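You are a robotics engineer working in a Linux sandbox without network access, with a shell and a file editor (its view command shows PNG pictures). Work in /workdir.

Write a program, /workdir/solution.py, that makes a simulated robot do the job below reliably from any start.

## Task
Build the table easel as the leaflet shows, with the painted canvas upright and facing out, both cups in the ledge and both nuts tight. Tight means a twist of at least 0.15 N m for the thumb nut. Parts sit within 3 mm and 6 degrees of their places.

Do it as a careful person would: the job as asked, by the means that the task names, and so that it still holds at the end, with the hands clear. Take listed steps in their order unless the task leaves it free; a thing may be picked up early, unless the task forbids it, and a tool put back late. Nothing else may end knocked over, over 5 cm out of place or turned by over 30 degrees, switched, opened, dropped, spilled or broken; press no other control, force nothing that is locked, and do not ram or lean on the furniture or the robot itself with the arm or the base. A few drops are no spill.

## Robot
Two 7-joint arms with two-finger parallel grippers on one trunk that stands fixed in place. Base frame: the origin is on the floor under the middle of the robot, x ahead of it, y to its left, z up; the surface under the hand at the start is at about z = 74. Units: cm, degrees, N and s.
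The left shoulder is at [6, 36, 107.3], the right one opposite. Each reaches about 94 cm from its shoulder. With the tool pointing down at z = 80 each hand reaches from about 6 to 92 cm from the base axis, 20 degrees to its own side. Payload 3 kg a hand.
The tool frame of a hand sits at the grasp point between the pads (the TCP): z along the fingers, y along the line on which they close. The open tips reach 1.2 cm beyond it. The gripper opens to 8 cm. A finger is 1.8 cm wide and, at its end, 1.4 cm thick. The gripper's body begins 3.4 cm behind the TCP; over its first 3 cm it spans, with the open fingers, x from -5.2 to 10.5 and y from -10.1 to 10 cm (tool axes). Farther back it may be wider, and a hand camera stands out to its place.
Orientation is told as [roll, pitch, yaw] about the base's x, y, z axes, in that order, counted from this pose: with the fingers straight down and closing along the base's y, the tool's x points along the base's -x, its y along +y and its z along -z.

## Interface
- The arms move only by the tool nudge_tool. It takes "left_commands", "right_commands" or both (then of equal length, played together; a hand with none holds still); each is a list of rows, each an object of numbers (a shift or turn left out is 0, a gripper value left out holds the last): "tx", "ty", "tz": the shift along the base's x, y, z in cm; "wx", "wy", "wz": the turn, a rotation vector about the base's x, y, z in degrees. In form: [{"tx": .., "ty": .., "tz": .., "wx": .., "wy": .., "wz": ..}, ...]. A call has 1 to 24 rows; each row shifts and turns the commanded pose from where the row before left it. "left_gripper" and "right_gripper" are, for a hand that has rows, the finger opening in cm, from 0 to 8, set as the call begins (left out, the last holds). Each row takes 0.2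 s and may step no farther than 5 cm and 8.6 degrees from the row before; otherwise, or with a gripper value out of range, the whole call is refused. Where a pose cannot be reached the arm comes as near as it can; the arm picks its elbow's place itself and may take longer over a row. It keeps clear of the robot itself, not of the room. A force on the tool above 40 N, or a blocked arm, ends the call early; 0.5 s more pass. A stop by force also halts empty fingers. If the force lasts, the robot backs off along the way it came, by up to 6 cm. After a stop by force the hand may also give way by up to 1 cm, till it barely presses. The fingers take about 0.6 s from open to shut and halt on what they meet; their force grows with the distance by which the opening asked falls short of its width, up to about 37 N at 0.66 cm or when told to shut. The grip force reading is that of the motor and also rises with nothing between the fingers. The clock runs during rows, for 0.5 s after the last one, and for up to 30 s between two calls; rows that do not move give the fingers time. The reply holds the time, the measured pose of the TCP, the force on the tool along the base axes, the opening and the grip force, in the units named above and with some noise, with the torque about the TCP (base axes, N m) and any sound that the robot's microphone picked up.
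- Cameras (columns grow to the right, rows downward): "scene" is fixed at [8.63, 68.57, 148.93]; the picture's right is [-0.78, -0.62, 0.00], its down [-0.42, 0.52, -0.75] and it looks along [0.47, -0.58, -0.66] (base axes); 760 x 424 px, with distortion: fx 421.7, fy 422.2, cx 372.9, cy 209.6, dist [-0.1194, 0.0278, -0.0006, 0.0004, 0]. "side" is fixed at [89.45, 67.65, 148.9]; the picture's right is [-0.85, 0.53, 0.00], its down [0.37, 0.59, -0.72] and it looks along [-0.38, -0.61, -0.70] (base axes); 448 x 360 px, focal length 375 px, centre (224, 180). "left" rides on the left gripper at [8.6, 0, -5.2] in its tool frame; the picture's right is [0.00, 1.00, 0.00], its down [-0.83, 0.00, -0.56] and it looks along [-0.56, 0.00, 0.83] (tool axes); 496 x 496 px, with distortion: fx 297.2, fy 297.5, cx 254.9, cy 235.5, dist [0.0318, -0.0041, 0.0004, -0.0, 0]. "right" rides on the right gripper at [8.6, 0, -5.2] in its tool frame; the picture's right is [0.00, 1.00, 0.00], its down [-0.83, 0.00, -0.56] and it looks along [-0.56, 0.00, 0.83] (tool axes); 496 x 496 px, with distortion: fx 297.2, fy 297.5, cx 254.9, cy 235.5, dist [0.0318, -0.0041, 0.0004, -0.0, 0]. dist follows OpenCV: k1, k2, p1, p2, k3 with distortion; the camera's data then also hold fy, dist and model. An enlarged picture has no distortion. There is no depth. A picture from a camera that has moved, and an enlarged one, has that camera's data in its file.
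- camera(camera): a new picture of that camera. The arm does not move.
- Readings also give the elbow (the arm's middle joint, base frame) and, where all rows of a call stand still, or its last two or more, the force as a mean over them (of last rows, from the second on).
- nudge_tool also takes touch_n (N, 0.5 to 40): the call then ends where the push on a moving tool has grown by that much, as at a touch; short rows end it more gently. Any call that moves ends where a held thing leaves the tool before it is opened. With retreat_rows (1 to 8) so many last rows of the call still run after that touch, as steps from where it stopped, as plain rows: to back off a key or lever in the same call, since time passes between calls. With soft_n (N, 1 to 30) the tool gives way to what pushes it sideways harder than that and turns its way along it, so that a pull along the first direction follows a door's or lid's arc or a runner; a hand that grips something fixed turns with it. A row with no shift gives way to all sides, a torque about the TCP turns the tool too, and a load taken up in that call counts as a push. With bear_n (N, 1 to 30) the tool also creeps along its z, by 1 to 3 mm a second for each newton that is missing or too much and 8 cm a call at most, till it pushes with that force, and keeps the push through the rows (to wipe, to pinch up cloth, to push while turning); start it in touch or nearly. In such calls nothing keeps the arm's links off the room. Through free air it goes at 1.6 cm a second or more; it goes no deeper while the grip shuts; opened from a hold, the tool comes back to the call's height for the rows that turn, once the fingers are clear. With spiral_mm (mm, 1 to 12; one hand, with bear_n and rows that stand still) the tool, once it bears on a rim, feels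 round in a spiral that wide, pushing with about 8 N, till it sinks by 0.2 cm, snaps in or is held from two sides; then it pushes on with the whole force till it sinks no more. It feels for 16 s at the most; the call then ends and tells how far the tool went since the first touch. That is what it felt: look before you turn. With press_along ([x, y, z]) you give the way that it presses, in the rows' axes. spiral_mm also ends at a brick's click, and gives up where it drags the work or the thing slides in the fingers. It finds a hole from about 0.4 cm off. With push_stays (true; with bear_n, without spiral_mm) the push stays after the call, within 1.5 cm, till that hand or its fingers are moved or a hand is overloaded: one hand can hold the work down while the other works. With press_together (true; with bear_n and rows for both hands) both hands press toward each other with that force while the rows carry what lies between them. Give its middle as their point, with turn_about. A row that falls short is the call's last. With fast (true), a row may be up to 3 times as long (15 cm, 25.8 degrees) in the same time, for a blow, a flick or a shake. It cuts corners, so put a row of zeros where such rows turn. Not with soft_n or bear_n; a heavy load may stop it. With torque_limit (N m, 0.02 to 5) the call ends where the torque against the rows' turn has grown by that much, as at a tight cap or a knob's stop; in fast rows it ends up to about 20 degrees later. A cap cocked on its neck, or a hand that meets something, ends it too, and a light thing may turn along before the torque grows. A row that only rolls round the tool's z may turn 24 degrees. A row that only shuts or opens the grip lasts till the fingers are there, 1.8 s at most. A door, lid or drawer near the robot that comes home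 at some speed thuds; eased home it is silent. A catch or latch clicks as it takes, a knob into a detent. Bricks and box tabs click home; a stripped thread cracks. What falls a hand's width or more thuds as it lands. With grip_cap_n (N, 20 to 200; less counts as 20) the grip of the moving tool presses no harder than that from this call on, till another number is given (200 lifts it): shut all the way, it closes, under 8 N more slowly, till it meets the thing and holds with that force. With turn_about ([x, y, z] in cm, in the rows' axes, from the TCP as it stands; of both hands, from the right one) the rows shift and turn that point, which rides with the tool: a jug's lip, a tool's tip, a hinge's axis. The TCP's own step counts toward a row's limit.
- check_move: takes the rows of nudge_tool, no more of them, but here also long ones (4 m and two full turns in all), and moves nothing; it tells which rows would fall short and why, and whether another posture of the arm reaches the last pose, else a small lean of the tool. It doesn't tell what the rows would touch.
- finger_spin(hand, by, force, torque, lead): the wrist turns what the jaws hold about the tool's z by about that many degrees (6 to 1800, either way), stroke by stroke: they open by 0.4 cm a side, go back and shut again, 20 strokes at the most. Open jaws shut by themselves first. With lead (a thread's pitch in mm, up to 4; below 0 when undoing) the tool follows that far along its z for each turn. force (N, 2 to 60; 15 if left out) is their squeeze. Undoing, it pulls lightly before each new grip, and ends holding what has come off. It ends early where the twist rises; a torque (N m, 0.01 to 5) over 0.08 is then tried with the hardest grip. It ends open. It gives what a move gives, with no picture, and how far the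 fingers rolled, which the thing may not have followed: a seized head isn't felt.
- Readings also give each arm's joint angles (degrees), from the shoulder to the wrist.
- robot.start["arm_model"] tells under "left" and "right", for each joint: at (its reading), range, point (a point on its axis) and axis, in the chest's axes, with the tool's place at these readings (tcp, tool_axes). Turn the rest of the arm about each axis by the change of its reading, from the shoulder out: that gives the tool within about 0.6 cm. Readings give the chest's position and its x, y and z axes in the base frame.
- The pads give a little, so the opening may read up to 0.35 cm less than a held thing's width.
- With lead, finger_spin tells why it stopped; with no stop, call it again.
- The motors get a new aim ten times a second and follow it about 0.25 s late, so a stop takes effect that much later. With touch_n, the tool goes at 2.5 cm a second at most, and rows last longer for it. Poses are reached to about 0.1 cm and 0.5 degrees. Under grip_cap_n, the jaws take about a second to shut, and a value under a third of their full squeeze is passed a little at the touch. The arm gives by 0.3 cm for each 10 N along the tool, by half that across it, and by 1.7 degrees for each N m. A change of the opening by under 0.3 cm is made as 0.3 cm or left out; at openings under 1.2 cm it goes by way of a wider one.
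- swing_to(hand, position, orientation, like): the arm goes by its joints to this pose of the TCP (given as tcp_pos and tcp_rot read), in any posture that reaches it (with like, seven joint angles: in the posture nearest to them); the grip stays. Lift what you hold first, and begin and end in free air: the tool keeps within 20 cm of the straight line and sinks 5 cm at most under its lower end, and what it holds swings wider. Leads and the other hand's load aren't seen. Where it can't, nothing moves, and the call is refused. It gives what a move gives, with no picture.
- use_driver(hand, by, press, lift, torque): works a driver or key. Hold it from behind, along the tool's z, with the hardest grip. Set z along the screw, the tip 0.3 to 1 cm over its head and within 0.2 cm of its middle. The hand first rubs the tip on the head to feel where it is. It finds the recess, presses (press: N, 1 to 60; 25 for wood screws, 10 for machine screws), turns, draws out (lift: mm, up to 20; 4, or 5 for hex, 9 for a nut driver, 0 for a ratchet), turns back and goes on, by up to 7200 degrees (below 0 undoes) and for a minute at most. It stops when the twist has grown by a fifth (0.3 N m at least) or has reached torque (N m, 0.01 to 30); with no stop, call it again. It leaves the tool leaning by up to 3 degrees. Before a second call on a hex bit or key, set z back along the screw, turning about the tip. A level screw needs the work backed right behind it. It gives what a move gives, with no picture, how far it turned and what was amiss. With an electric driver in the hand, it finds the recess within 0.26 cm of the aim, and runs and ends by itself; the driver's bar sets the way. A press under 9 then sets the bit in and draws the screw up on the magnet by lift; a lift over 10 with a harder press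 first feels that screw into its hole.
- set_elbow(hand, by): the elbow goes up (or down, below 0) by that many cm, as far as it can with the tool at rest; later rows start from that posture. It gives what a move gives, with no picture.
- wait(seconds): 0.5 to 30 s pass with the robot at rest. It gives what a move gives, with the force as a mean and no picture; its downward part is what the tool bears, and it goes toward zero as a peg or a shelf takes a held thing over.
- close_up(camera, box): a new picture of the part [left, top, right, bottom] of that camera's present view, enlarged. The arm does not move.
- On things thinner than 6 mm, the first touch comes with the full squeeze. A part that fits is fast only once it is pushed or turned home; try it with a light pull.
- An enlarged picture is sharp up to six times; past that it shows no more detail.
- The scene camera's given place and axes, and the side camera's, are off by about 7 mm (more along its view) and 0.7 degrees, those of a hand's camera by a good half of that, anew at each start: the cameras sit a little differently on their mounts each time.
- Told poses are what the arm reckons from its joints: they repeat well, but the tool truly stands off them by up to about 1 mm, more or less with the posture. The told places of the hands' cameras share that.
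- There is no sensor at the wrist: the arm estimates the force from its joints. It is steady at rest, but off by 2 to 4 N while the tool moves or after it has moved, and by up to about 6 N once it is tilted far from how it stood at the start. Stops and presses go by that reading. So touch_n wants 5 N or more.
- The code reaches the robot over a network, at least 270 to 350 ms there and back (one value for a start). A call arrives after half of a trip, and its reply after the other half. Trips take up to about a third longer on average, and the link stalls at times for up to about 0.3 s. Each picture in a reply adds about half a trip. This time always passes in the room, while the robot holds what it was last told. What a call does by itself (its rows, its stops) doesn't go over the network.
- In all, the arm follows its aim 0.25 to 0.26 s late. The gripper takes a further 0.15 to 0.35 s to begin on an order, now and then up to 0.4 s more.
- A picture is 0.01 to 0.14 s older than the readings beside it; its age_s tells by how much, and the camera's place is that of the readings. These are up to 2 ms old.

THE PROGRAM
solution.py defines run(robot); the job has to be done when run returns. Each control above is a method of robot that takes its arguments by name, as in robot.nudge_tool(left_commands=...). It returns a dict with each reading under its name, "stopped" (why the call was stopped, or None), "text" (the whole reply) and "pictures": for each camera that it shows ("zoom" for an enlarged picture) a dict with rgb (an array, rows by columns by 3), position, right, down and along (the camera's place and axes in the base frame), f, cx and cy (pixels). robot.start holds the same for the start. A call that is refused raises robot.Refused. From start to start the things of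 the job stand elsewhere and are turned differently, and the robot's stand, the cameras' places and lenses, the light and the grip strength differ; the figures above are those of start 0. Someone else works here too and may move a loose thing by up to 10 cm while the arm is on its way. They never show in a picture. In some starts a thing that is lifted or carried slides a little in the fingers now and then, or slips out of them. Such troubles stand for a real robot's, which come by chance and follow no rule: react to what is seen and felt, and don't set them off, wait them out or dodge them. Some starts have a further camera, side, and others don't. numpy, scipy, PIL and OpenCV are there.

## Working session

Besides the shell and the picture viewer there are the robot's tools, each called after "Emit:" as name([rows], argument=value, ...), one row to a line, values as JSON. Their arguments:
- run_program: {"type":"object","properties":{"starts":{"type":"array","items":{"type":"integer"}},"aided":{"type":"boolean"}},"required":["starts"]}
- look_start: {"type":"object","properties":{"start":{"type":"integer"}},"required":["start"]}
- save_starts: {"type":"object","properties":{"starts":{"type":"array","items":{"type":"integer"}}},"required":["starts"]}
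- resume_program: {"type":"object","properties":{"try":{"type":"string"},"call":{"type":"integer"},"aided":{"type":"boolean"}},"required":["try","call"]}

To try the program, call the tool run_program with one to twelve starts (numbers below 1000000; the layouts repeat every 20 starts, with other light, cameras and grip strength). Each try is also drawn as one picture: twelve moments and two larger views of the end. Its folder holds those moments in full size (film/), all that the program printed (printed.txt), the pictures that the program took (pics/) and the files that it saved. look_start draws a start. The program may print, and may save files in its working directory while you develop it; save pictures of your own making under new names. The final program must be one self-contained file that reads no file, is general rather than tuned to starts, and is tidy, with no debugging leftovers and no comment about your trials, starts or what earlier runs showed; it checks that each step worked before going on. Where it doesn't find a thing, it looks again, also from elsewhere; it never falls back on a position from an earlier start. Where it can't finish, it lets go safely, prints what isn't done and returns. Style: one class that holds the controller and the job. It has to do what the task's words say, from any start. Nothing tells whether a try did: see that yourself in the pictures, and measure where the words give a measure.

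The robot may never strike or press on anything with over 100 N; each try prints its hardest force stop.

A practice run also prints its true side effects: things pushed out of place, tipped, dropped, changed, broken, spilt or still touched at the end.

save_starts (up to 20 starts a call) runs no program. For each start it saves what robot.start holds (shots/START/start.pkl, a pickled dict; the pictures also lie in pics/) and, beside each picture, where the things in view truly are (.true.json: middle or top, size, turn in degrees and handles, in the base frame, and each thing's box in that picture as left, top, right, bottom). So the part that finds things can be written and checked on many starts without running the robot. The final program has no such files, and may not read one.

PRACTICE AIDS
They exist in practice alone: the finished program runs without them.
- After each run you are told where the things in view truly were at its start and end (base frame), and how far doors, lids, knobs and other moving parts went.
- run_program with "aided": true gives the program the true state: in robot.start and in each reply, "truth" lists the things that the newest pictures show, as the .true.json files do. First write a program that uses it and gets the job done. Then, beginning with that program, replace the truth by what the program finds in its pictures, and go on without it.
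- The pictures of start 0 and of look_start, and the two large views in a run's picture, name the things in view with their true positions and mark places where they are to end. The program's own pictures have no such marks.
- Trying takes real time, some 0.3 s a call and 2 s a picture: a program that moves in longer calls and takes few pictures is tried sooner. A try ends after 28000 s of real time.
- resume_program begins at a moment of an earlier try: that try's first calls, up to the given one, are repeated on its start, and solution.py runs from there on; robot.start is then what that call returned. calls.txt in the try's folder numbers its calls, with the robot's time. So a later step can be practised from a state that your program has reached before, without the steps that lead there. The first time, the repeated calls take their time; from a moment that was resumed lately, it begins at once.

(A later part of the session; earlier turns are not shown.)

```bash
cd /workdir; cat > tmp/lib.py <<'E'
import numpy as np, cv2, pickle
from scipy.spatial.transform import Rotation as Rot
R0=np.diag([-1.,1.,-1.])
def rpy(r): return Rot.from_euler('xyz',r,degrees=True).as_matrix()@R0
def to_rpy(R): return Rot.from_matrix(R@R0).as_euler('xyz',degrees=True)
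def rv(v): return Rot.from_rotvec(np.array(v,float),degrees=True).as_matrix()
class X:
    def __init__(s,robot):
        s.r=robot; s.last=robot.start; s.n=0
    def pose(s,h): return np.array(s.last[h+'_tcp_pos']),rpy(s.last[h+'_tcp_rot'])
    def go(s,h,p,R=None,grip=None,step=4.5,**k):
        p0,Ra=s.pose(h)
        if R is None: R=Ra
        w=Rot.from_matrix(R@Ra.T).as_rotvec(degrees=True); d=np.array(p)-p0
        n=int(max(1,np.ceil(np.linalg.norm(d)/step),np.ceil(np.linalg.norm(w)/8)))
        row=dict(zip(['tx','ty','tz','wx','wy','wz'],map(float,np.r_[d,w]/n)))
        while n>0:
            m=min(n,24); n-=m
            a={h+'_commands':[row]*m}
            if grip is not None: a[h+'_gripper']=grip
            s.last=s.r.nudge_tool(**a,**k)
            if s.last['stopped']: print('stopped',s.last['stopped']); break
        return s.last
    def save(s,name,pic):
        pickle.dump(pic,open(name+'.pkl','wb')); cv2.imwrite(name+'.png',pic['rgb'][:,:,::-1])
    def cam(s,c,name):
        o=s.r.camera(camera=c); p=o['pictures'][c]; s.save(name,p); return p
    def zoom(s,c,box,name):
        o=s.r.close_up(camera=c,box=[int(b) for b in box]); p=o['pictures']['zoom']; s.save(name,p); return p
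E
cat tmp/lib.py > solution.py; cat >> solution.py <<'E'
import time
def run(robot):
    x=X(robot)
    o=x.go('left',[62,8,110],rpy([0,-35,0]))
    print(o['text']); print(o.keys(), o['pictures'].keys())
    x.cam('left','leaf')
    p=x.zoom('left',[60,20,440,400],'leafz')
    print({k:(v if k!='rgb' else v.shape) for k,v in p.items()})
    for i,(a,b) in enumerate([(70,40),(240,40),(70,170),(240,170)]):
        x.zoom('left',[a,b,a+190,b+190],'leaf%d'%i)
E
```

```text
(no output)
```

Emit:
run_program(starts=[0], aided=true)

```text
start 0: the program ran to its end; ended at 5 s after 7 calls; force stops 0; side effects: none; picture: runs/003_start0/film.png
truly, at the start (base frame, cm): easel base middle [56.8, 10.8, 76.2], turned -178.0 degrees; front stretcher middle [49.9, 28.9, 75.8], turned -88.0 degrees; upright middle [40.1, 32.1, 75.8], turned -147.0 degrees; corner brace middle [42.5, -7.4, 75.6], turned -109.0 degrees; corner brace middle [42.8, -15.0, 75.6], turned -109.0 degrees; upright middle [45.1, 32.3, 75.8], turned -147.0 degrees; corner brace middle [43.0, -22.7, 75.6], turned -109.0 degrees; corner brace middle [43.2, -30.4, 75.6], turned -109.0 degrees; canvas ledge middle [58.9, 37.8, 75.8], turned 76.0 degrees; painted canvas middle [65.0, -14.7, 82.4], turned -88.0 degrees; clamp rail middle [56.8, -14.4, 75.8], turned -88.0 degrees; dipper cup middle [59.7, -28.6, 76.6], turned 96.0 degrees; dipper cup middle [73.1, -15.4, 75.5], turned 96.0 degrees; thumb nut middle [50.2, -4.6, 75.5], turned 57.0 degrees; thumb nut middle [48.7, -13.3, 75.5], turned -3.0 degrees; folded white t-shirt middle [48.7, -51.9, 77.1], turned -89.0 degrees
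truly, at the end (base frame, cm): easel base middle [56.8, 10.8, 76.2], turned -178.0 degrees; front stretcher middle [49.9, 28.9, 75.8], turned -88.0 degrees; upright middle [40.1, 32.1, 75.8], turned -147.0 degrees; corner brace middle [42.5, -7.4, 75.6], turned -109.0 degrees; corner brace middle [42.8, -15.0, 75.6], turned -109.0 degrees; upright middle [45.1, 32.3, 75.8], turned -147.0 degrees; corner brace middle [43.0, -22.7, 75.6], turned -109.0 degrees; corner brace middle [43.2, -30.4, 75.6], turned -109.0 degrees; canvas ledge middle [58.9, 37.8, 75.8], turned 76.0 degrees; painted canvas middle [65.0, -14.7, 82.4], turned -88.0 degrees; clamp rail middle [56.8, -14.4, 75.8], turned -88.0 degrees; dipper cup middle [59.7, -28.6, 76.6], turned 96.0 degrees; dipper cup middle [73.1, -15.4, 75.5], turned 96.0 degrees; thumb nut middle [50.2, -4.6, 75.5], turned 57.0 degrees; thumb nut middle [48.7, -13.3, 75.5], turned -3.0 degrees; folded white t-shirt middle [48.7, -51.9, 77.1], turned -89.0 degrees
clock: 1.8
left_tcp_pos: [62.04, 7.92, 109.96]
left_tcp_rot: [0.1, -35.1, 0.1]
left_wrist_force: [-1.7, -0.3, -0.2]
left_moment: [-0.24, 0.17, 0.08]
left_opening: 8.0
left_finger_force: 0.1
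left_joint angles: [22.3, 0.9, 5.4, 123.4, -34.7, 28.4, 54.7]
left_elbow: [13.71, 32.0, 138.8]
right_tcp_pos: [55.77, -36.43, 103.54]
right_tcp_rot: [0.1, 0.0, 0.0]
right_wrist_force: [-0.2, 0.7, -0.1]
right_moment: [-0.13, 0.03, 0.05]
right_opening: 8.0
right_finger_force: 0.1
right_joint angles: [-1.3, -6.2, 0.8, 131.3, 0.2, 54.8, -0.7]
right_elbow: [10.79, -36.0, 139.62]
left joints allow a turn about the tool's z of: [260.0, -60.0]
chest position: [0.02, 0.01, 107.32]
chest axes: [[1.0, 0.0, -0.0001], [0.0, 1.0, 0.0], [0.0001, 0.0, 1.0]]
dict_keys(['stopped', 'text', 'clock', 'left_tcp_pos', 'left_tcp_rot', 'left_wrist_force', 'left_moment', 'left_opening', 'left_finger_force', 'left_joint angles', 'left_elbow', 'right_tcp_pos', 'right_tcp_rot', 'right_wrist_force', 'right_moment', 'right_opening', 'right_finger_force', 'right_joint angles', 'right_elbow', "left joints allow a turn about the tool's z of", 'chest position', 'chest axes', 'truth', 'pictures']) dict_keys([])
{'position': array([ 51.9 ,   7.98, 109.31]), 'right': array([-0.0012,  1.    ,  0.0019]), 'down': array([ 0.3564, -0.0014,  0.9343]), 'along': array([ 0.9343,  0.0017, -0.3564]), 'f': 392.7, 'cx': 254.1, 'cy': 280.6, 'age_s': 0.045, 'rgb': (496, 496, 3)}
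```

```bash
cd /workdir; ls runs/003_start0 runs/003_start0/*/; cat runs/003_start0/calls.txt; python3 -c "
from PIL import Image
import glob
W=Image.new('RGB',(1488,992))
d='runs/003_start0/'
import os
f=lambda n:Image.open(glob.glob(d+'**/'+n+'.png',recursive=True)[0]).rotate(180)
W.paste(f('leafz'),(0,0))
W.paste(f('leaf'),(0,496))
for n,p in zip([3,2,1,0],[(496,0),(992,0),(496,496),(992,496)]): W.paste(f('leaf%d'%n),p)
W.save('tmp/a.png')"
```

```text
runs/003_start0:
calls.txt
film
film.png
leaf.pkl
leaf.png
leaf0.pkl
leaf0.png
leaf1.pkl
leaf1.png
leaf2.pkl
leaf2.png
leaf3.pkl
leaf3.png
leafz.pkl
leafz.png
pics
printed.txt
solution.py

runs/003_start0/film/:
00_0s.png
01_0s.png
02_0s.png
03_0s.png
04_0s.png
05_0s.png
06_5s.png
07_5s.png
08_5s.png
09_5s.png
10_5s.png
11_5s.png

runs/003_start0/pics/:
000_left.json
000_left.png
000_right.json
000_right.png
000_scene.json
000_scene.png
000_side.json
000_side.png
002_left.json
002_left.png
003_zoom.json
003_zoom.png
004_zoom.json
004_zoom.png
005_zoom.json
005_zoom.png
006_zoom.json
006_zoom.png
007_zoom.json
007_zoom.png
1 1.8 s nudge_tool
2 2.1 s camera
3 2.6 s close_up
4 3.1 s close_up
5 3.7 s close_up
6 4.2 s close_up
7 4.7 s close_up
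```

View /workdir/tmp/a.png

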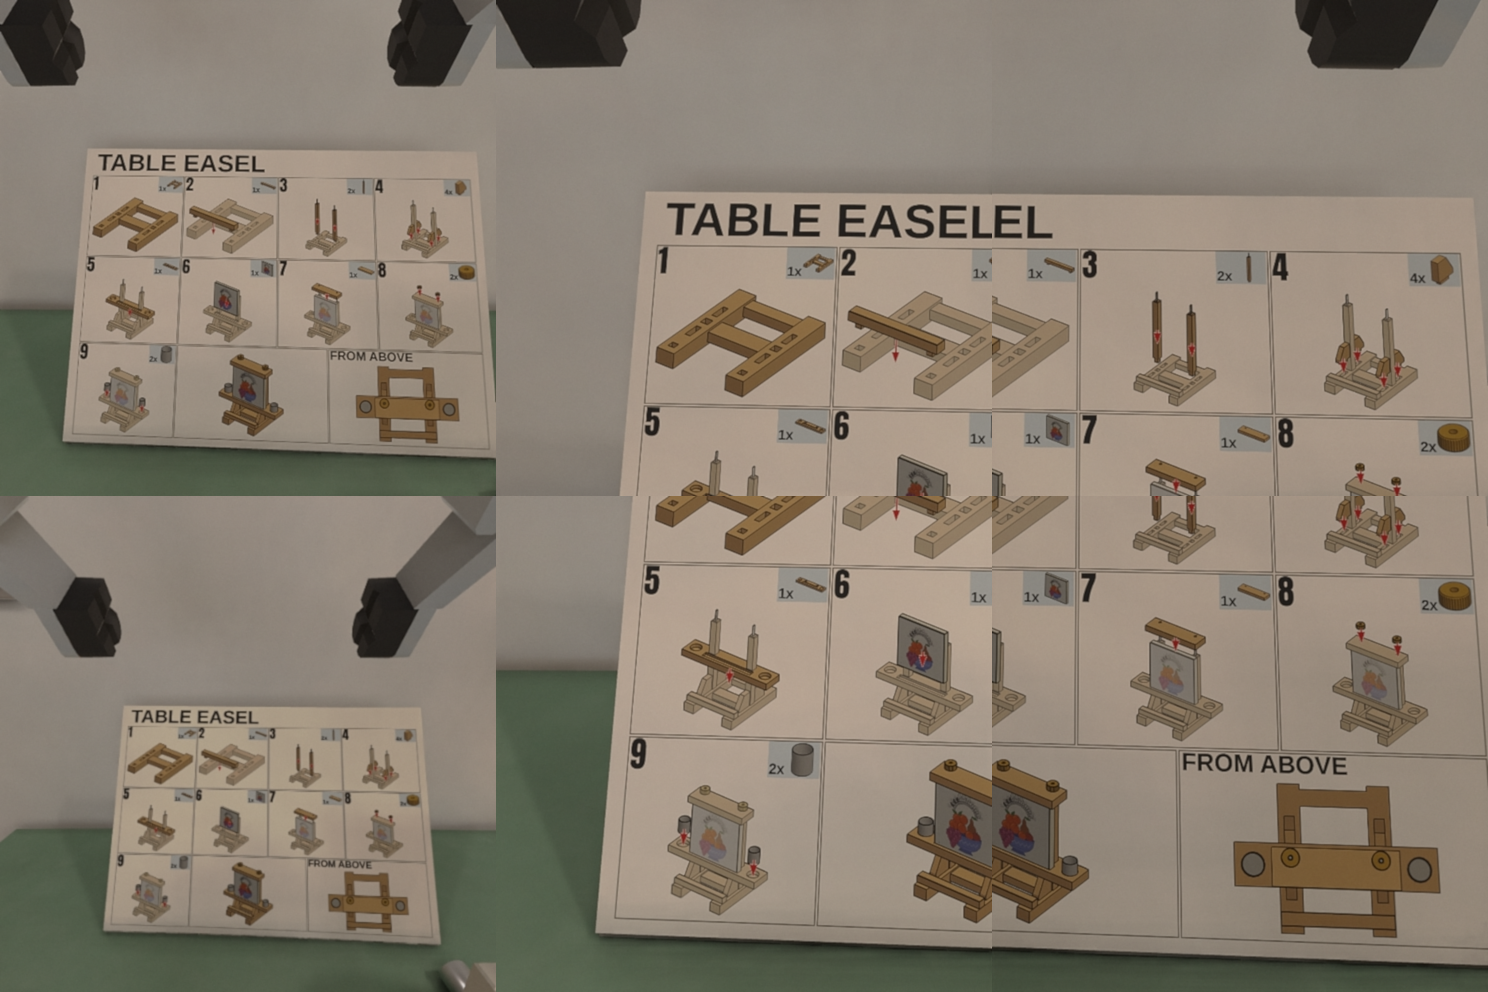

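```bash
cd /workdir; cat tmp/lib.py > solution.py; cat >> solution.py <<'E'
def proj(p,P):
    d=np.array(P)-p['position']; z=d@p['along']
    return p['cx']+p['f']*(d@p['right'])/z, p['cy']+p['f']*(d@p['down'])/z
def run(robot):
    x=X(robot)
    o=x.go('left',[62,8,110],rpy([0,-35,0]))
    cs=[(165,258),(233,258),(302,255),(372,255),(158,318),(230,318),(305,320),(378,320),(150,385),(250,388),(362,394)]
    for i,(a,b) in enumerate(cs):
        a=496-a; b=496-b-4; r=42 if i<9 else 50
        x.zoom('left',[a-r,b-r,a+r,b+r],'pan%d'%i)
    def look(h,name,P,size,H=32):
        R=rpy([0,20,0])
        cam=np.array([8.6,0,-5.2])
        x.go(h,np.array(P)+[0,0,H]-R@cam+[-3,0,0],R)
        p=x.cam(h,name)
        u,v=proj(p,P); r=size/2/H*297
        x.zoom(h,[max(0,u-r),max(0,v-r),min(496,u+r),min(496,v+r)],name+'z')
    look('left','base',[56.8,10.8,77],24,36)
    look('left','ledge',[58.9,37.8,76],30,36)
    look('left','upr',[45,32,76],28,36)
    x.go('left',[45,40,110])
    look('right','brace',[43,-15,76],20,36)
    look('right','rail',[56.8,-14.4,76],20,40)
E
```

```text
(no output)
```

Emit:
run_program(starts=[0])

```text
start 0: the program ran to its end; ended at 25 s after 28 calls; force stops 0; side effects: none; picture: runs/004_start0/film.png
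truly, at the start (base frame, cm): easel base middle [56.8, 10.8, 76.2], turned -178.0 degrees; front stretcher middle [49.9, 28.9, 75.8], turned -88.0 degrees; upright middle [40.1, 32.1, 75.8], turned -147.0 degrees; corner brace middle [42.5, -7.4, 75.6], turned -109.0 degrees; corner brace middle [42.8, -15.0, 75.6], turned -109.0 degrees; upright middle [45.1, 32.3, 75.8], turned -147.0 degrees; corner brace middle [43.0, -22.7, 75.6], turned -109.0 degrees; corner brace middle [43.2, -30.4, 75.6], turned -109.0 degrees; canvas ledge middle [58.9, 37.8, 75.8], turned 76.0 degrees; painted canvas middle [65.0, -14.7, 82.4], turned -88.0 degrees; clamp rail middle [56.8, -14.4, 75.8], turned -88.0 degrees; dipper cup middle [59.7, -28.6, 76.6], turned 96.0 degrees; dipper cup middle [73.1, -15.4, 75.5], turned 96.0 degrees; thumb nut middle [50.2, -4.6, 75.5], turned 57.0 degrees; thumb nut middle [48.7, -13.3, 75.5], turned -3.0 degrees; folded white t-shirt middle [48.7, -51.9, 77.1], turned -89.0 degrees
truly, at the end (base frame, cm): easel base middle [56.8, 10.8, 76.2], turned -178.0 degrees; front stretcher middle [49.9, 28.9, 75.8], turned -88.0 degrees; upright middle [40.1, 32.1, 75.8], turned -147.0 degrees; corner brace middle [42.5, -7.4, 75.6], turned -109.0 degrees; corner brace middle [42.8, -15.0, 75.6], turned -109.0 degrees; upright middle [45.1, 32.3, 75.8], turned -147.0 degrees; corner brace middle [43.0, -22.7, 75.6], turned -109.0 degrees; corner brace middle [43.2, -30.4, 75.6], turned -109.0 degrees; canvas ledge middle [58.9, 37.8, 75.8], turned 76.0 degrees; painted canvas middle [65.0, -14.7, 82.4], turned -88.0 degrees; clamp rail middle [56.8, -14.4, 75.8], turned -88.0 degrees; dipper cup middle [59.7, -28.6, 76.6], turned 96.0 degrees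; dipper cup middle [73.1, -15.4, 75.5], turned 96.0 degrees; thumb nut middle [50.2, -4.6, 75.5], turned 57.0 degrees; thumb nut middle [48.7, -13.3, 75.5], turned -3.0 degrees; long grey parts board middle [52.9, 7.0, 75.0], turned -88.0 degrees
```

```bash
cd /workdir; cat > tmp/mont.py <<'E'
import sys,glob
from PIL import Image, ImageDraw
def mont(files,cols,out='/workdir/tmp/a.png',rot=180,size=496):
    rows=-(-len(files)//cols)
    W=Image.new('RGB',(size*cols,size*rows))
    for i,f in enumerate(files):
        im=Image.open(f).convert('RGB').rotate(rot); k=size/max(im.size)
        im=im.resize((int(im.size[0]*k),int(im.size[1]*k)),Image.LANCZOS)
        ImageDraw.Draw(im).text((3,3),f.split('/')[-1],fill=(255,0,0))
        W.paste(im,(i%cols*size,i//cols*size))
    W.save(out)
if __name__=='__main__':
    mont(sys.argv[4:],int(sys.argv[1]),rot=int(sys.argv[2]),size=int(sys.argv[3]))
E
d=runs/004_start0; python3 tmp/mont.py 4 180 400 $d/pan{0,1,2,3,4,5,6,7,8,9,10}.png; cp tmp/a.png tmp/b.png;  python3 tmp/mont.py 3 180 496 $d/{basez,ledgez,uprz,bracez,railz,upr}.png
```

```text
(no output)
```

View /workdir/tmp/b.png

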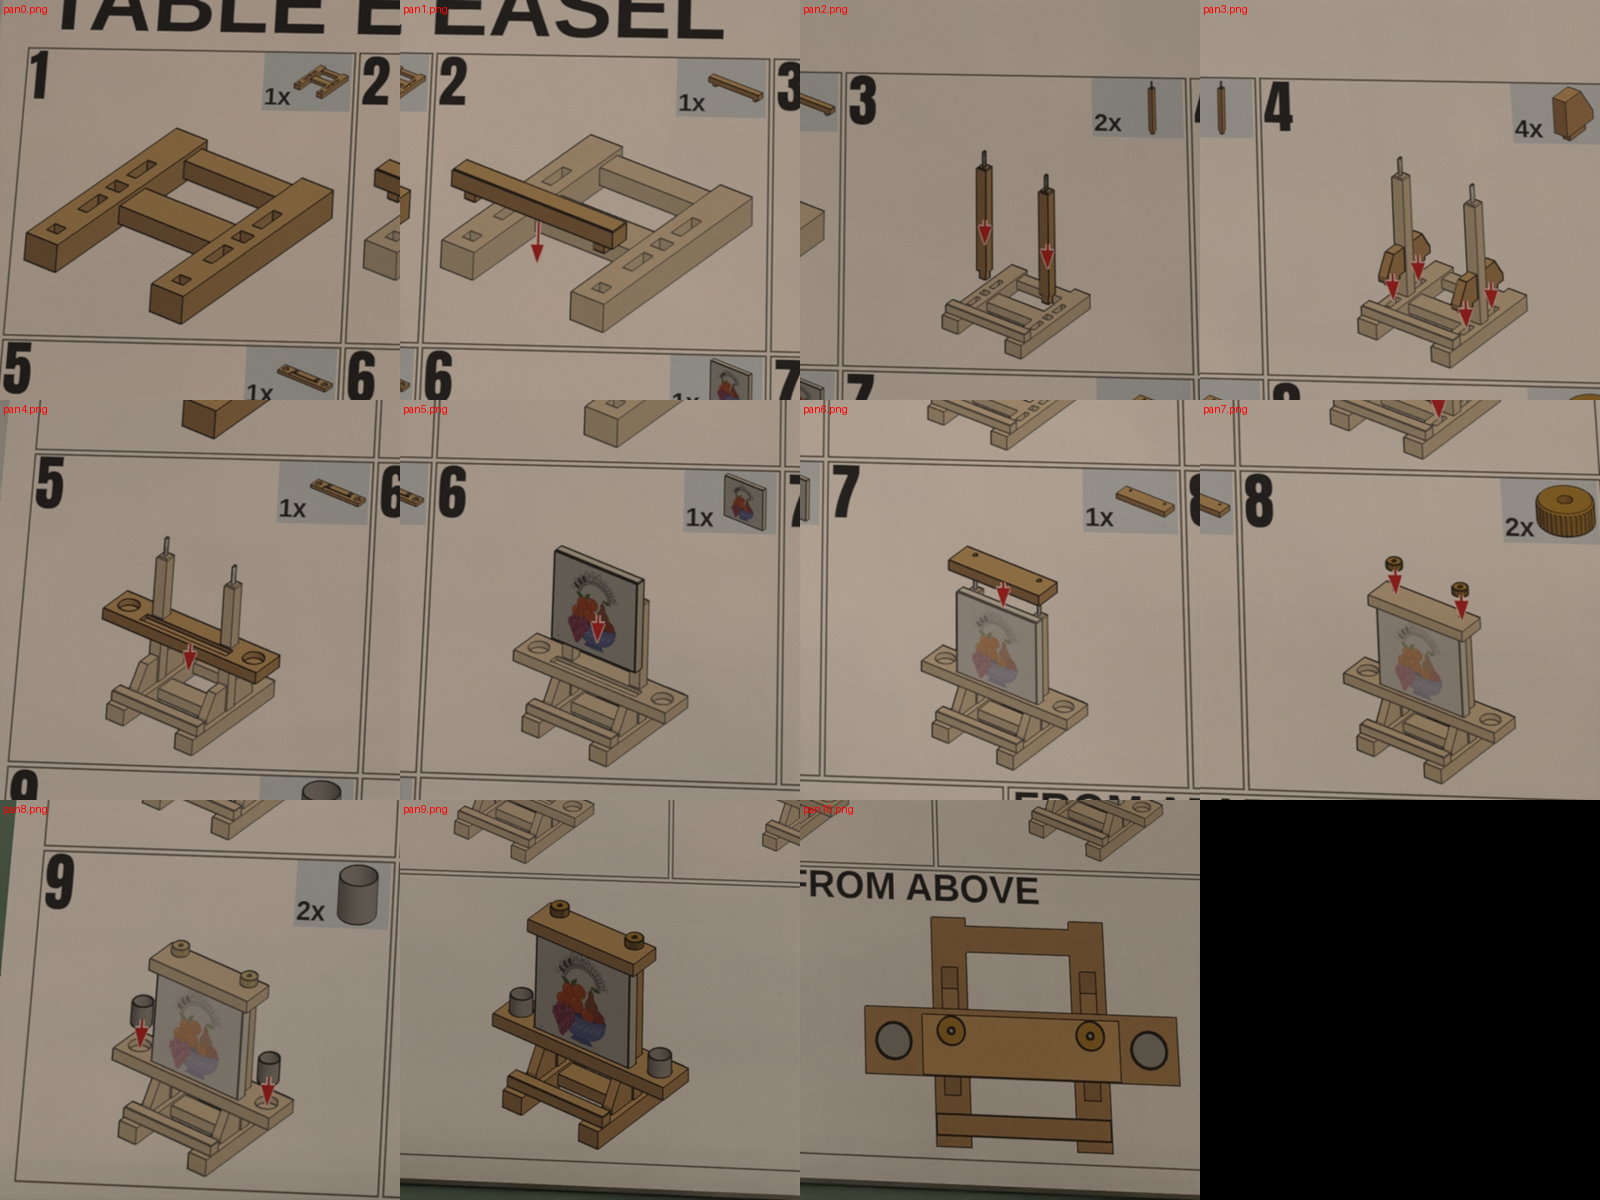

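View /workdir/tmp/a.png

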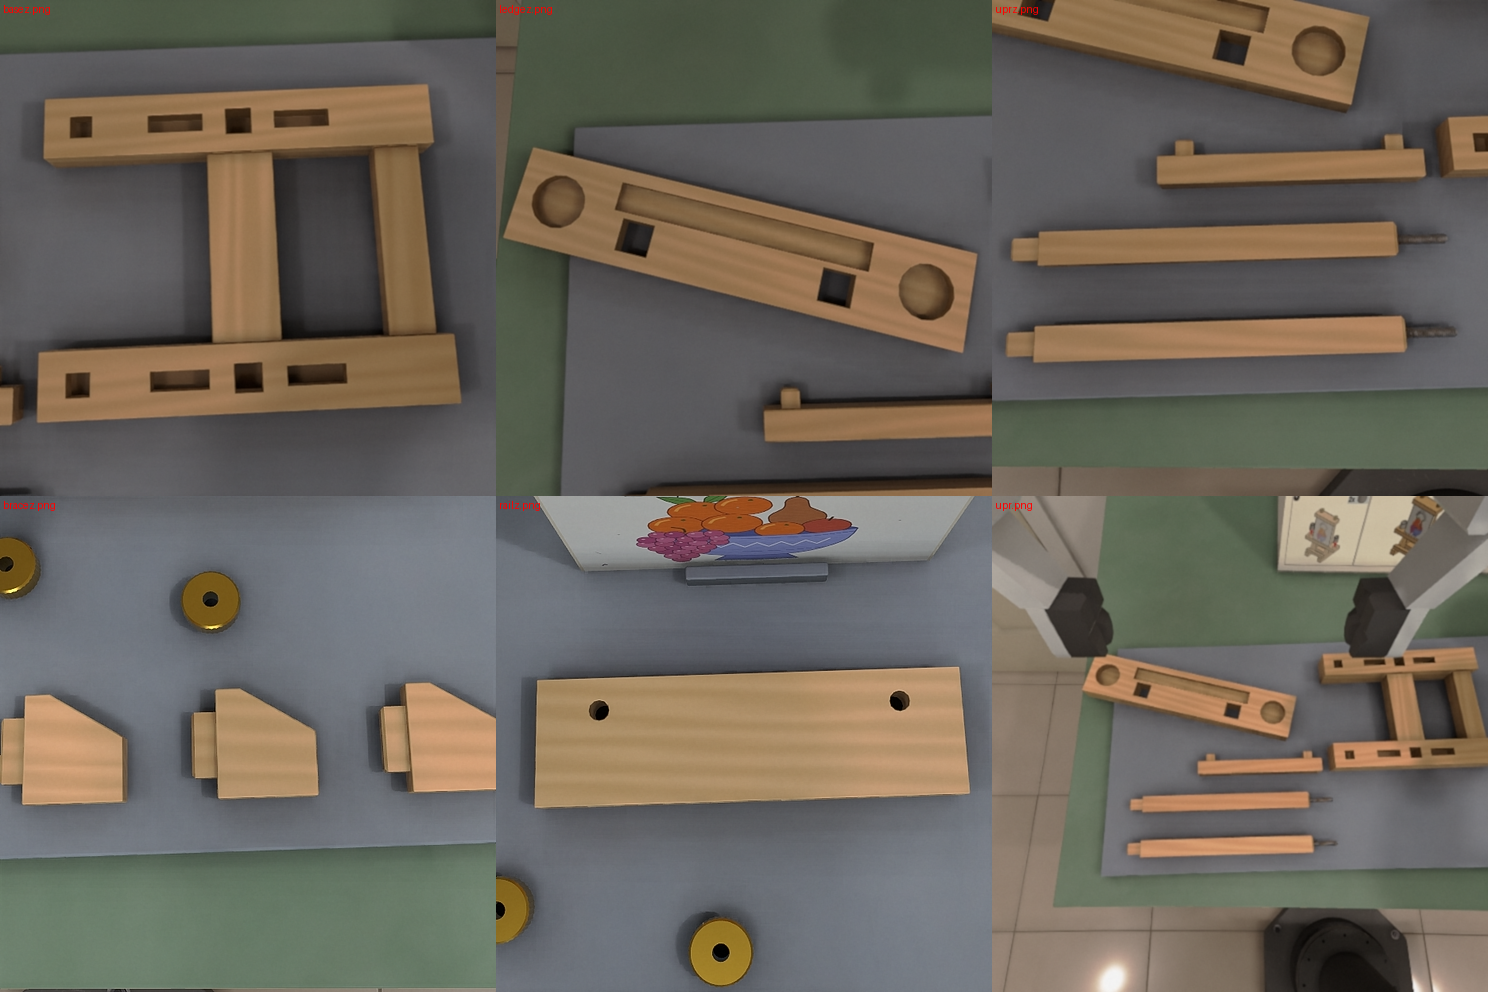

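```bash
cd /workdir; cat tmp/lib.py > solution.py; cat >> solution.py <<'E'
def proj(p,P):
    d=np.array(P)-p['position']; z=d@p['along']
    return p['cx']+p['f']*(d@p['right'])/z, p['cy']+p['f']*(d@p['down'])/z
def run(robot):
    x=X(robot)
    x.go('left',[50,22,110],rpy([0,0,-90]))
    x.go('left',[50,12,114],rv([-56,0,0])@rpy([0,0,-90]))
    for i,(yaw,g) in enumerate([(0,8),(90,8),(-90,2),(0,2)]):
        x.go('right',[50,-22,101],rpy([0,0,yaw]),grip=g)
        print(x.last['text'])
        p=x.cam('left','h%d'%i)
        u,v=proj(p,[50,-22,108])
        p=x.zoom('left',[u-95,v-95,u+95,v+95],'hz%d'%i)
        pickle.dump(x.pose('right'),open('pose%d.pkl'%i,'wb'))
E
```

```text
(no output)
```

Emit:
run_program(starts=[0])

```text
start 0: the program ran to its end; ended at 22 s after 14 calls; force stops 0; side effects: none; picture: runs/005_start0/film.png
truly, at the start (base frame, cm): easel base middle [56.8, 10.8, 76.2], turned -178.0 degrees; front stretcher middle [49.9, 28.9, 75.8], turned -88.0 degrees; upright middle [40.1, 32.1, 75.8], turned -147.0 degrees; corner brace middle [42.5, -7.4, 75.6], turned -109.0 degrees; corner brace middle [42.8, -15.0, 75.6], turned -109.0 degrees; upright middle [45.1, 32.3, 75.8], turned -147.0 degrees; corner brace middle [43.0, -22.7, 75.6], turned -109.0 degrees; corner brace middle [43.2, -30.4, 75.6], turned -109.0 degrees; canvas ledge middle [58.9, 37.8, 75.8], turned 76.0 degrees; painted canvas middle [65.0, -14.7, 82.4], turned -88.0 degrees; clamp rail middle [56.8, -14.4, 75.8], turned -88.0 degrees; dipper cup middle [59.7, -28.6, 76.6], turned 96.0 degrees; dipper cup middle [73.1, -15.4, 75.5], turned 96.0 degrees; thumb nut middle [50.2, -4.6, 75.5], turned 57.0 degrees; thumb nut middle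 [48.7, -13.3, 75.5], turned -3.0 degrees; folded white t-shirt middle [48.7, -51.9, 77.1], turned -89.0 degrees
truly, at the end (base frame, cm): easel base middle [56.8, 10.8, 76.2], turned -178.0 degrees; front stretcher middle [49.9, 28.9, 75.8], turned -88.0 degrees; upright middle [40.1, 32.1, 75.8], turned -147.0 degrees; corner brace middle [42.5, -7.4, 75.6], turned -109.0 degrees; corner brace middle [42.8, -15.0, 75.6], turned -109.0 degrees; upright middle [45.1, 32.3, 75.8], turned -147.0 degrees; corner brace middle [43.0, -22.7, 75.6], turned -109.0 degrees; corner brace middle [43.2, -30.4, 75.6], turned -109.0 degrees; canvas ledge middle [58.9, 37.8, 75.8], turned 76.0 degrees; painted canvas middle [65.0, -14.7, 82.4], turned -88.0 degrees; clamp rail middle [56.8, -14.4, 75.8], turned -88.0 degrees; dipper cup middle [59.7, -28.6, 76.6], turned 96.0 degrees; dipper cup middle [73.1, -15.4, 75.5], turned 96.0 degrees; thumb nut middle [50.2, -4.6, 75.5], turned 57.0 degrees; thumb nut middle [48.7, -13.3, 75.5], turned -3.0 degrees; folded white t-shirt middle [48.7, -51.9, 77.1], turned -89.0 degrees
[0.01, -0.01, 107.32]
chest axes: [[1.0, 0.0, 0.0], [0.0, 1.0, 0.0002], [0.0, -0.0002, 1.0]]
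clock: 11.4
left_tcp_pos: [50.06, 12.02, 114.03]
left_tcp_rot: [-0.6, -56.1, -89.3]
left_wrist_force: [-0.7, 0.8, 0.8]
left_moment: [0.28, 0.12, -0.01]
left_opening: 8.0
left_finger_force: 0.0
left_joint angles: [28.6, -16.4, -13.9, 136.0, 61.2, 60.3, -107.6]
left_elbow: [5.91, 38.31, 139.89]
right_tcp_pos: [50.06, -22.0, 101.11]
right_tcp_rot: [0.1, 0.0, 90.1]
right_wrist_force: [0.2, 0.6, -0.6]
right_moment: [-0.1, 0.1, 0.3]
right_opening: 8.0
right_finger_force: 0.1
right_joint angles: [14.4, -10.1, 3.2, 139.6, 0.8, 50.6, -73.1]
right_elbow: [8.43, -34.9, 139.9]
right joints allow a turn about the tool's z of: [190.0, -140.0]
chest position: [0.01, 0.01, 107.32]
chest axes: [[1.0, 0.0, 0.0], [0.0, 1.0, 0.0], [0.0, 0.0, 1.0]]
clock: 18.4
left_tcp_pos: [50.08, 12.02, 114.02]
left_tcp_rot: [-0.6, -56.1, -89.2]
left_wrist_force: [0.2, 2.1, 0.7]
left_moment: [0.19, 0.11, 0.03]
left_opening: 8.0
left_finger_force: 0.1
left_joint angles: [28.6, -16.4, -13.9, 136.0, 61.2, 60.3, -107.6]
left_elbow: [5.91, 38.31, 139.89]
right_tcp_pos: [50.15, -22.04, 101.05]
right_tcp_rot: [-0.3, 0.0, -90.0]
right_wrist_force: [0.6, 0.6, 0.1]
right_moment: [-0.31, 0.06, 0.35]
right_opening: 2.0
right_finger_force: 0.1
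right_joint angles: [105.8, -63.3, -75.0, 134.0, -60.5, 81.7, -208.8]
right_elbow: [21.09, -60.11, 123.39]
right joints allow a turn about the tool's z of: [360.0, 0.0]
chest position: [0.02, 0.01, 107.32]
chest axes: [[1.0, 0.0001, 0.0], [-0.0001, 1.0, 0.0], [0.0, 0.0, 1.0]]
clock: 21.1
left_tcp_pos: [50.05, 12.07, 114.04]
left_tcp_rot: [-0.6, -56.1, -89.2]
left_wrist_force: [0.1, 1.9, 0.6]
left_moment: [0.2, 0.07, -0.04]
left_opening: 8.0
left_finger_force: 0.0
left_joint angles: [28.6, -16.4, -13.9, 136.0, 61.2, 60.3, -107.6]
left_elbow: [5.81, 38.3, 139.9]
right_tcp_pos: [50.08, -21.89, 101.14]
right_tcp_rot: [-0.1, -0.1, -80.9]
right_wrist_force: [-0.8, -0.8, -1.3]
right_moment: [-0.23, -0.11, 0.09]
right_opening: 2.0
right_finger_force: 0.0
right_joint angles: [118.4, -98.6, -67.0, 131.8, -80.8, 112.9, -208.8]
right_elbow: [27.79, -60.3, 105.8]
right hand out of reach, approached as far as the arm can: row 2 (row 2: joint 2, 7 at its end (1 is at the shoulder); short by 0.1 cm and 6.0 degrees)
right joints allow a turn about the tool's z of: [360.0, 0.0]
chest position: [-0.0, 0.01, 107.32]
chest axes: [[1.0, 0.0001, 0.0001], [-0.0001, 1.0, 0.0], [-0.0001, 0.0, 1.0]]
```

```bash
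cd /workdir; cat > tmp/v1.py <<'E'
import pickle,cv2,numpy as np
d='runs/005_start0/'
ims=[]
for i in range(3):
    p=pickle.load(open(d+f'hz{i}.pkl','rb')); t,R=pickle.load(open(d+f'pose{i}.pkl','rb'))
    # ortho view in plane x-z (i=0 camera looks along tool y) or y-z
    ax=0 if i==0 else 1
    s=26; a=(np.arange(650)-325)/s; b=(np.arange(620)-550)/s
    A,B=np.meshgrid(a,b)
    P=t+A[...,None]*R[:,ax]+B[...,None]*R[:,2]
    D=P-p['position']; z=D@p['along']
    im=cv2.remap(p['rgb'][:,:,::-1].copy(),(p['cx']+p['f']*(D@p['right'])/z).astype('f'),(p['cy']+p['f']*(D@p['down'])/z).astype('f'),cv2.INTER_CUBIC)
    for k in range(-12,13,2):
        cv2.line(im,(325+k*s,0),(325+k*s,8),(0,0,255)); cv2.putText(im,str(k),(325+k*s-8,22),0,.4,(0,0,255))
    for k in range(-20,3,2):
        cv2.line(im,(0,550+k*s),(8,550+k*s),(0,0,255)); cv2.putText(im,str(k),(10,554+k*s),0,.4,(0,0,255))
        for j in range(-12,13,2): cv2.circle(im,(325+j*s,550+k*s),1,(0,255,0))
    ims.append(im)
cv2.imwrite('tmp/a.png',np.hstack(ims))
E
python3 tmp/v1.py
```

```text
(no output)
```

View /workdir/tmp/a.png

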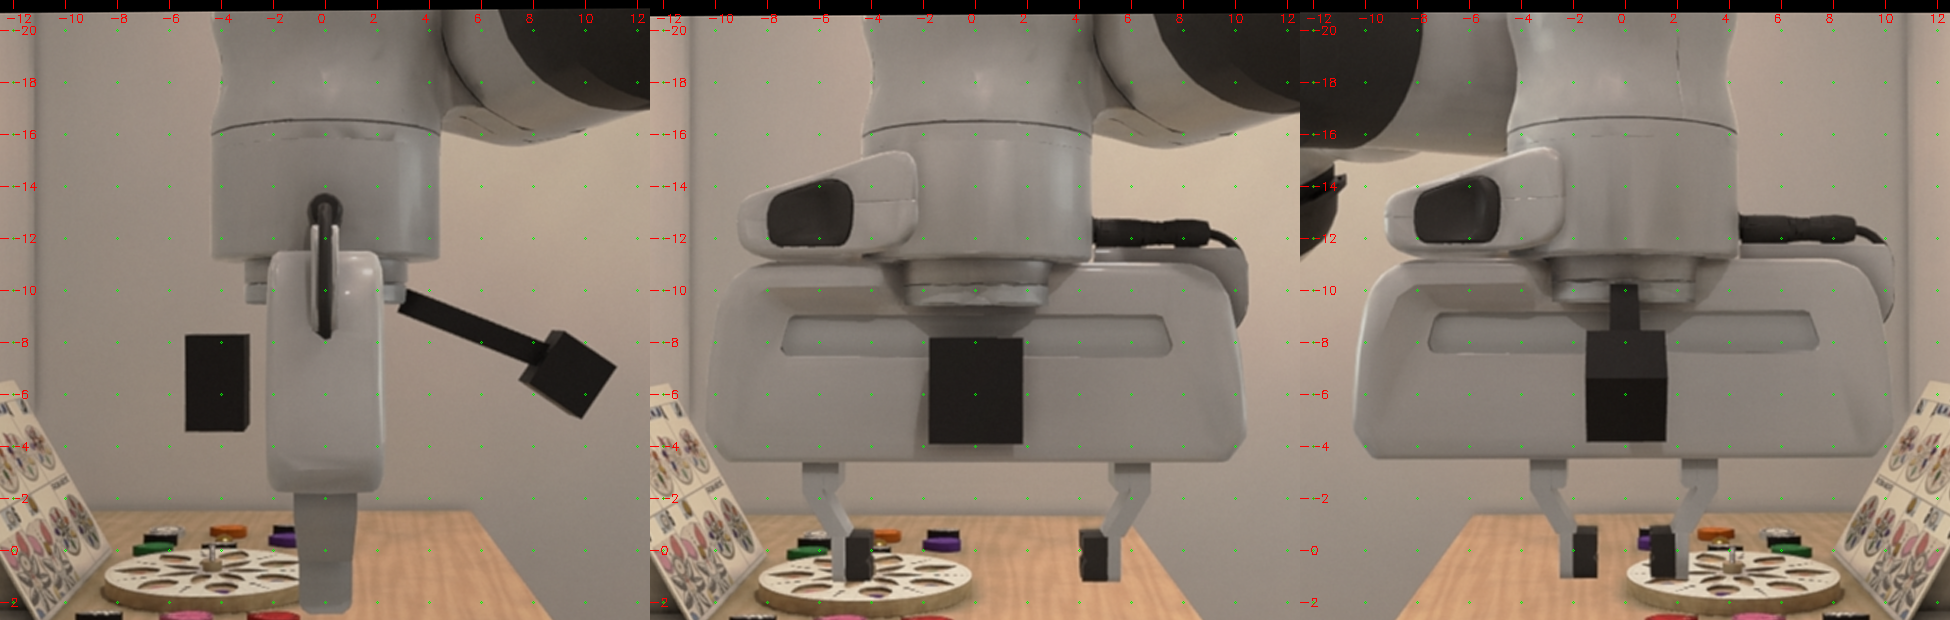

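```bash
cd /workdir; cat >> tmp/lib.py <<'E'
CAM=np.array([8.6,0,-5.2])
def proj(p,P):
    d=np.array(P)-p['position']; z=d@p['along']
    return p['cx']+p['f']*(d@p['right'])/z, p['cy']+p['f']*(d@p['down'])/z
def yawgo(x,h,p,yaw,pitch,cur,grip=None):
    y0=cur.get(h,0)
    n=int(np.ceil(abs(yaw-y0)/100)) or 1
    p0=x.pose(h)[0]
    for k in range(1,n+1):
        x.go(h,p0+(p-p0)*k/n,rpy([0,pitch if k==n else 0,y0+(yaw-y0)*k/n]),grip=grip)
    cur[h]=yaw
CUR={}
def look(x,h,name,P,size,dist,yaw,pitch,off=0):
    R=rpy([0,pitch,yaw]); al=R@np.array([-0.562,0,0.827]); dn=R@np.array([-0.827,0,-0.562])
    d=al*np.cos(np.radians(off))-dn*np.sin(np.radians(off))
    c=np.array(P)-d*dist
    yawgo(x,h,c-R@CAM,yaw,pitch,CUR)
    t,Rt=x.pose(h)
    p0=x.r.start['pictures'][h]
    p=dict(position=t+Rt@CAM,right=Rt[:,1],down=Rt@np.array([-0.827,0,-0.562]),along=Rt@np.array([-0.562,0,0.827]),f=p0['f'],cx=p0['cx'],cy=p0['cy'])
    u,v=proj(p,P); r=size/2/dist*p0['f']
    o=x.r.close_up(camera=h,box=[int(max(0,u-r)),int(max(0,v-r)),int(min(496,u+r)),int(min(496,v+r))])
    q=o['pictures']['zoom']; q['tcp']=o.get(h+'_tcp_pos'); q['rot']=o.get(h+'_tcp_rot'); q['q']=o.get(h+'_joint angles'); q['hand']=h
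    x.save(name,q)
    return q
E
cat tmp/lib.py > solution.py; cat >> solution.py <<'E'
def run(robot):
    x=X(robot)
    B=[56.8,10.8,77]
    x.go('right',[45,-40,110])
    for i,(yaw,pitch,dist,off) in enumerate([(0,24,32,10),(0,0,30,10),(0,40,26,8),(60,10,30,10),(0,14,45,20),(-90,24,32,10),(-90,0,28,10),(-180,24,32,10),(-135,10,30,10)]):
        look(x,'left','L%d'%i,B,24,dist,yaw,pitch,off)
    look(x,'left','d0',[62.8,10.8,77.5],11,22,0,34,0)
    look(x,'left','d1',[62.8,17,77.5],7,22,0,34,0)
    look(x,'left','d2',[59.5,43,76.7],12,22,0,34,0)
    look(x,'left','d3',[49.9,35,76.3],7,22,0,34,0)
    look(x,'left','d4',[44.7,43,76.3],7,22,0,34,0)
    look(x,'left','d5',[45.4,22,76.3],7,22,0,34,0)
    look(x,'left','d6',[42.5,43,76.3],9,24,-70,-10,0)
    look(x,'left','d7',[49.9,35,76.3],7,24,-140,0,0)
    look(x,'left','U',[45,32,76],28,36,0,24,10)
    look(x,'left','Le',[58.9,37.8,76],30,36,0,24,10)
    x.go('left',[45,45,110])
    for i,(yaw,pitch,dist,off) in enumerate([(0,24,32,10),(0,0,30,10),(90,24,32,10),(90,0,28,10),(180,24,32,10),(135,10,30,10)]):
        look(x,'right','R%d'%i,B,24,dist,yaw,pitch,off)
    look(x,'right','e0',[42.8,-15,76],8,24,0,34,0)
    look(x,'right','e1',[42.8,-15,76],8,26,60,0,0)
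    look(x,'right','e2',[50.2,-4.6,76],6,24,0,24,0)
    look(x,'right','e3',[59.7,-28.6,77],7,28,0,14,0)
    look(x,'right','e4',[73.1,-15.4,75.5],8,34,60,24,0)
    look(x,'right','e5',[56.8,-14.4,76],20,34,0,24,0)
    look(x,'right','e6',[65,-14.7,82],22,36,0,-10,10)
    x.zoom('right',[60,310,180,430],'f0')
    x.go('right',x.pose('right')[0],grip=2)
    x.zoom('right',[170,300,340,470],'f1')
    print(robot.close_up(camera='right',box=[0,0,100,50])['text'])
E
```

```text
(no output)
```

Emit:
run_program(starts=[0])

```text
start 0: the program ran to its end; ended at 115 s after 73 calls; force stops 0; side effects: none; picture: runs/006_start0/film.png
truly, at the start (base frame, cm): easel base middle [56.8, 10.8, 76.2], turned -178.0 degrees; front stretcher middle [49.9, 28.9, 75.8], turned -88.0 degrees; upright middle [40.1, 32.1, 75.8], turned -147.0 degrees; corner brace middle [42.5, -7.4, 75.6], turned -109.0 degrees; corner brace middle [42.8, -15.0, 75.6], turned -109.0 degrees; upright middle [45.1, 32.3, 75.8], turned -147.0 degrees; corner brace middle [43.0, -22.7, 75.6], turned -109.0 degrees; corner brace middle [43.2, -30.4, 75.6], turned -109.0 degrees; canvas ledge middle [58.9, 37.8, 75.8], turned 76.0 degrees; painted canvas middle [65.0, -14.7, 82.4], turned -88.0 degrees; clamp rail middle [56.8, -14.4, 75.8], turned -88.0 degrees; dipper cup middle [59.7, -28.6, 76.6], turned 96.0 degrees; dipper cup middle [73.1, -15.4, 75.5], turned 96.0 degrees; thumb nut middle [50.2, -4.6, 75.5], turned 57.0 degrees; thumb nut middle [48.7, -13.3, 75.5], turned -3.0 degrees; folded white t-shirt middle [48.7, -51.9, 77.1], turned -89.0 degrees
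truly, at the end (base frame, cm): easel base middle [56.8, 10.8, 76.2], turned -178.0 degrees; front stretcher middle [49.9, 28.9, 75.8], turned -88.0 degrees; upright middle [40.1, 32.1, 75.8], turned -147.0 degrees; corner brace middle [42.5, -7.4, 75.6], turned -109.0 degrees; corner brace middle [42.8, -15.0, 75.6], turned -109.0 degrees; upright middle [45.1, 32.3, 75.8], turned -147.0 degrees; corner brace middle [43.0, -22.7, 75.6], turned -109.0 degrees; corner brace middle [43.2, -30.4, 75.6], turned -109.0 degrees; canvas ledge middle [58.9, 37.8, 75.8], turned 76.0 degrees; painted canvas middle [65.0, -14.7, 82.4], turned -88.0 degrees; clamp rail middle [56.8, -14.4, 75.8], turned -88.0 degrees; dipper cup middle [59.7, -28.6, 76.6], turned 96.0 degrees; dipper cup middle [73.1, -15.4, 75.5], turned 96.0 degrees; thumb nut middle [50.2, -4.6, 75.5], turned 57.0 degrees; thumb nut middle [48.7, -13.3, 75.5], turned -3.0 degrees; long grey parts board middle [52.9, 7.0, 75.0], turned -88.0 degrees
5.14 times; it has an f, cx and cy of its own
```

```bash
cd /workdir; d=runs/006_start0; python3 tmp/mont.py 4 180 450 $d/d{0,1,2,3,4,5,6,7}.png $d/e{0,1,2,3,4,6}.png $d/f{0,1}.png; python3 -c "
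import pickle
p=pickle.load(open('$d/L0.pkl','rb')); p.pop('rgb'); print(p)"; ls -la --time-style=full-iso $d | sed -n '4,5p;$p'
```

```text
{'position': array([ 56.61,  10.99, 109.01]), 'right': array([1.7e-03, 1.0e+00, 7.0e-04]), 'down': array([ 0.9838, -0.0017,  0.1793]), 'along': array([ 1.793e-01,  4.000e-04, -9.838e-01]), 'f': 664.7, 'cx': 251.0, 'cy': 367.0, 'age_s': 0.04, 'tcp': None, 'rot': None, 'q': None, 'hand': 'left'}
-rw-r--r-- 1 agent agent  738601 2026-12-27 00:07:45.888895054 +0000 L0.pkl
-rw-r--r-- 1 agent agent  239441 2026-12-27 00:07:45.904895053 +0000 L0.png
-rw-r--r-- 1 agent agent    4281 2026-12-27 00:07:43.234569022 +0000 solution.py
```

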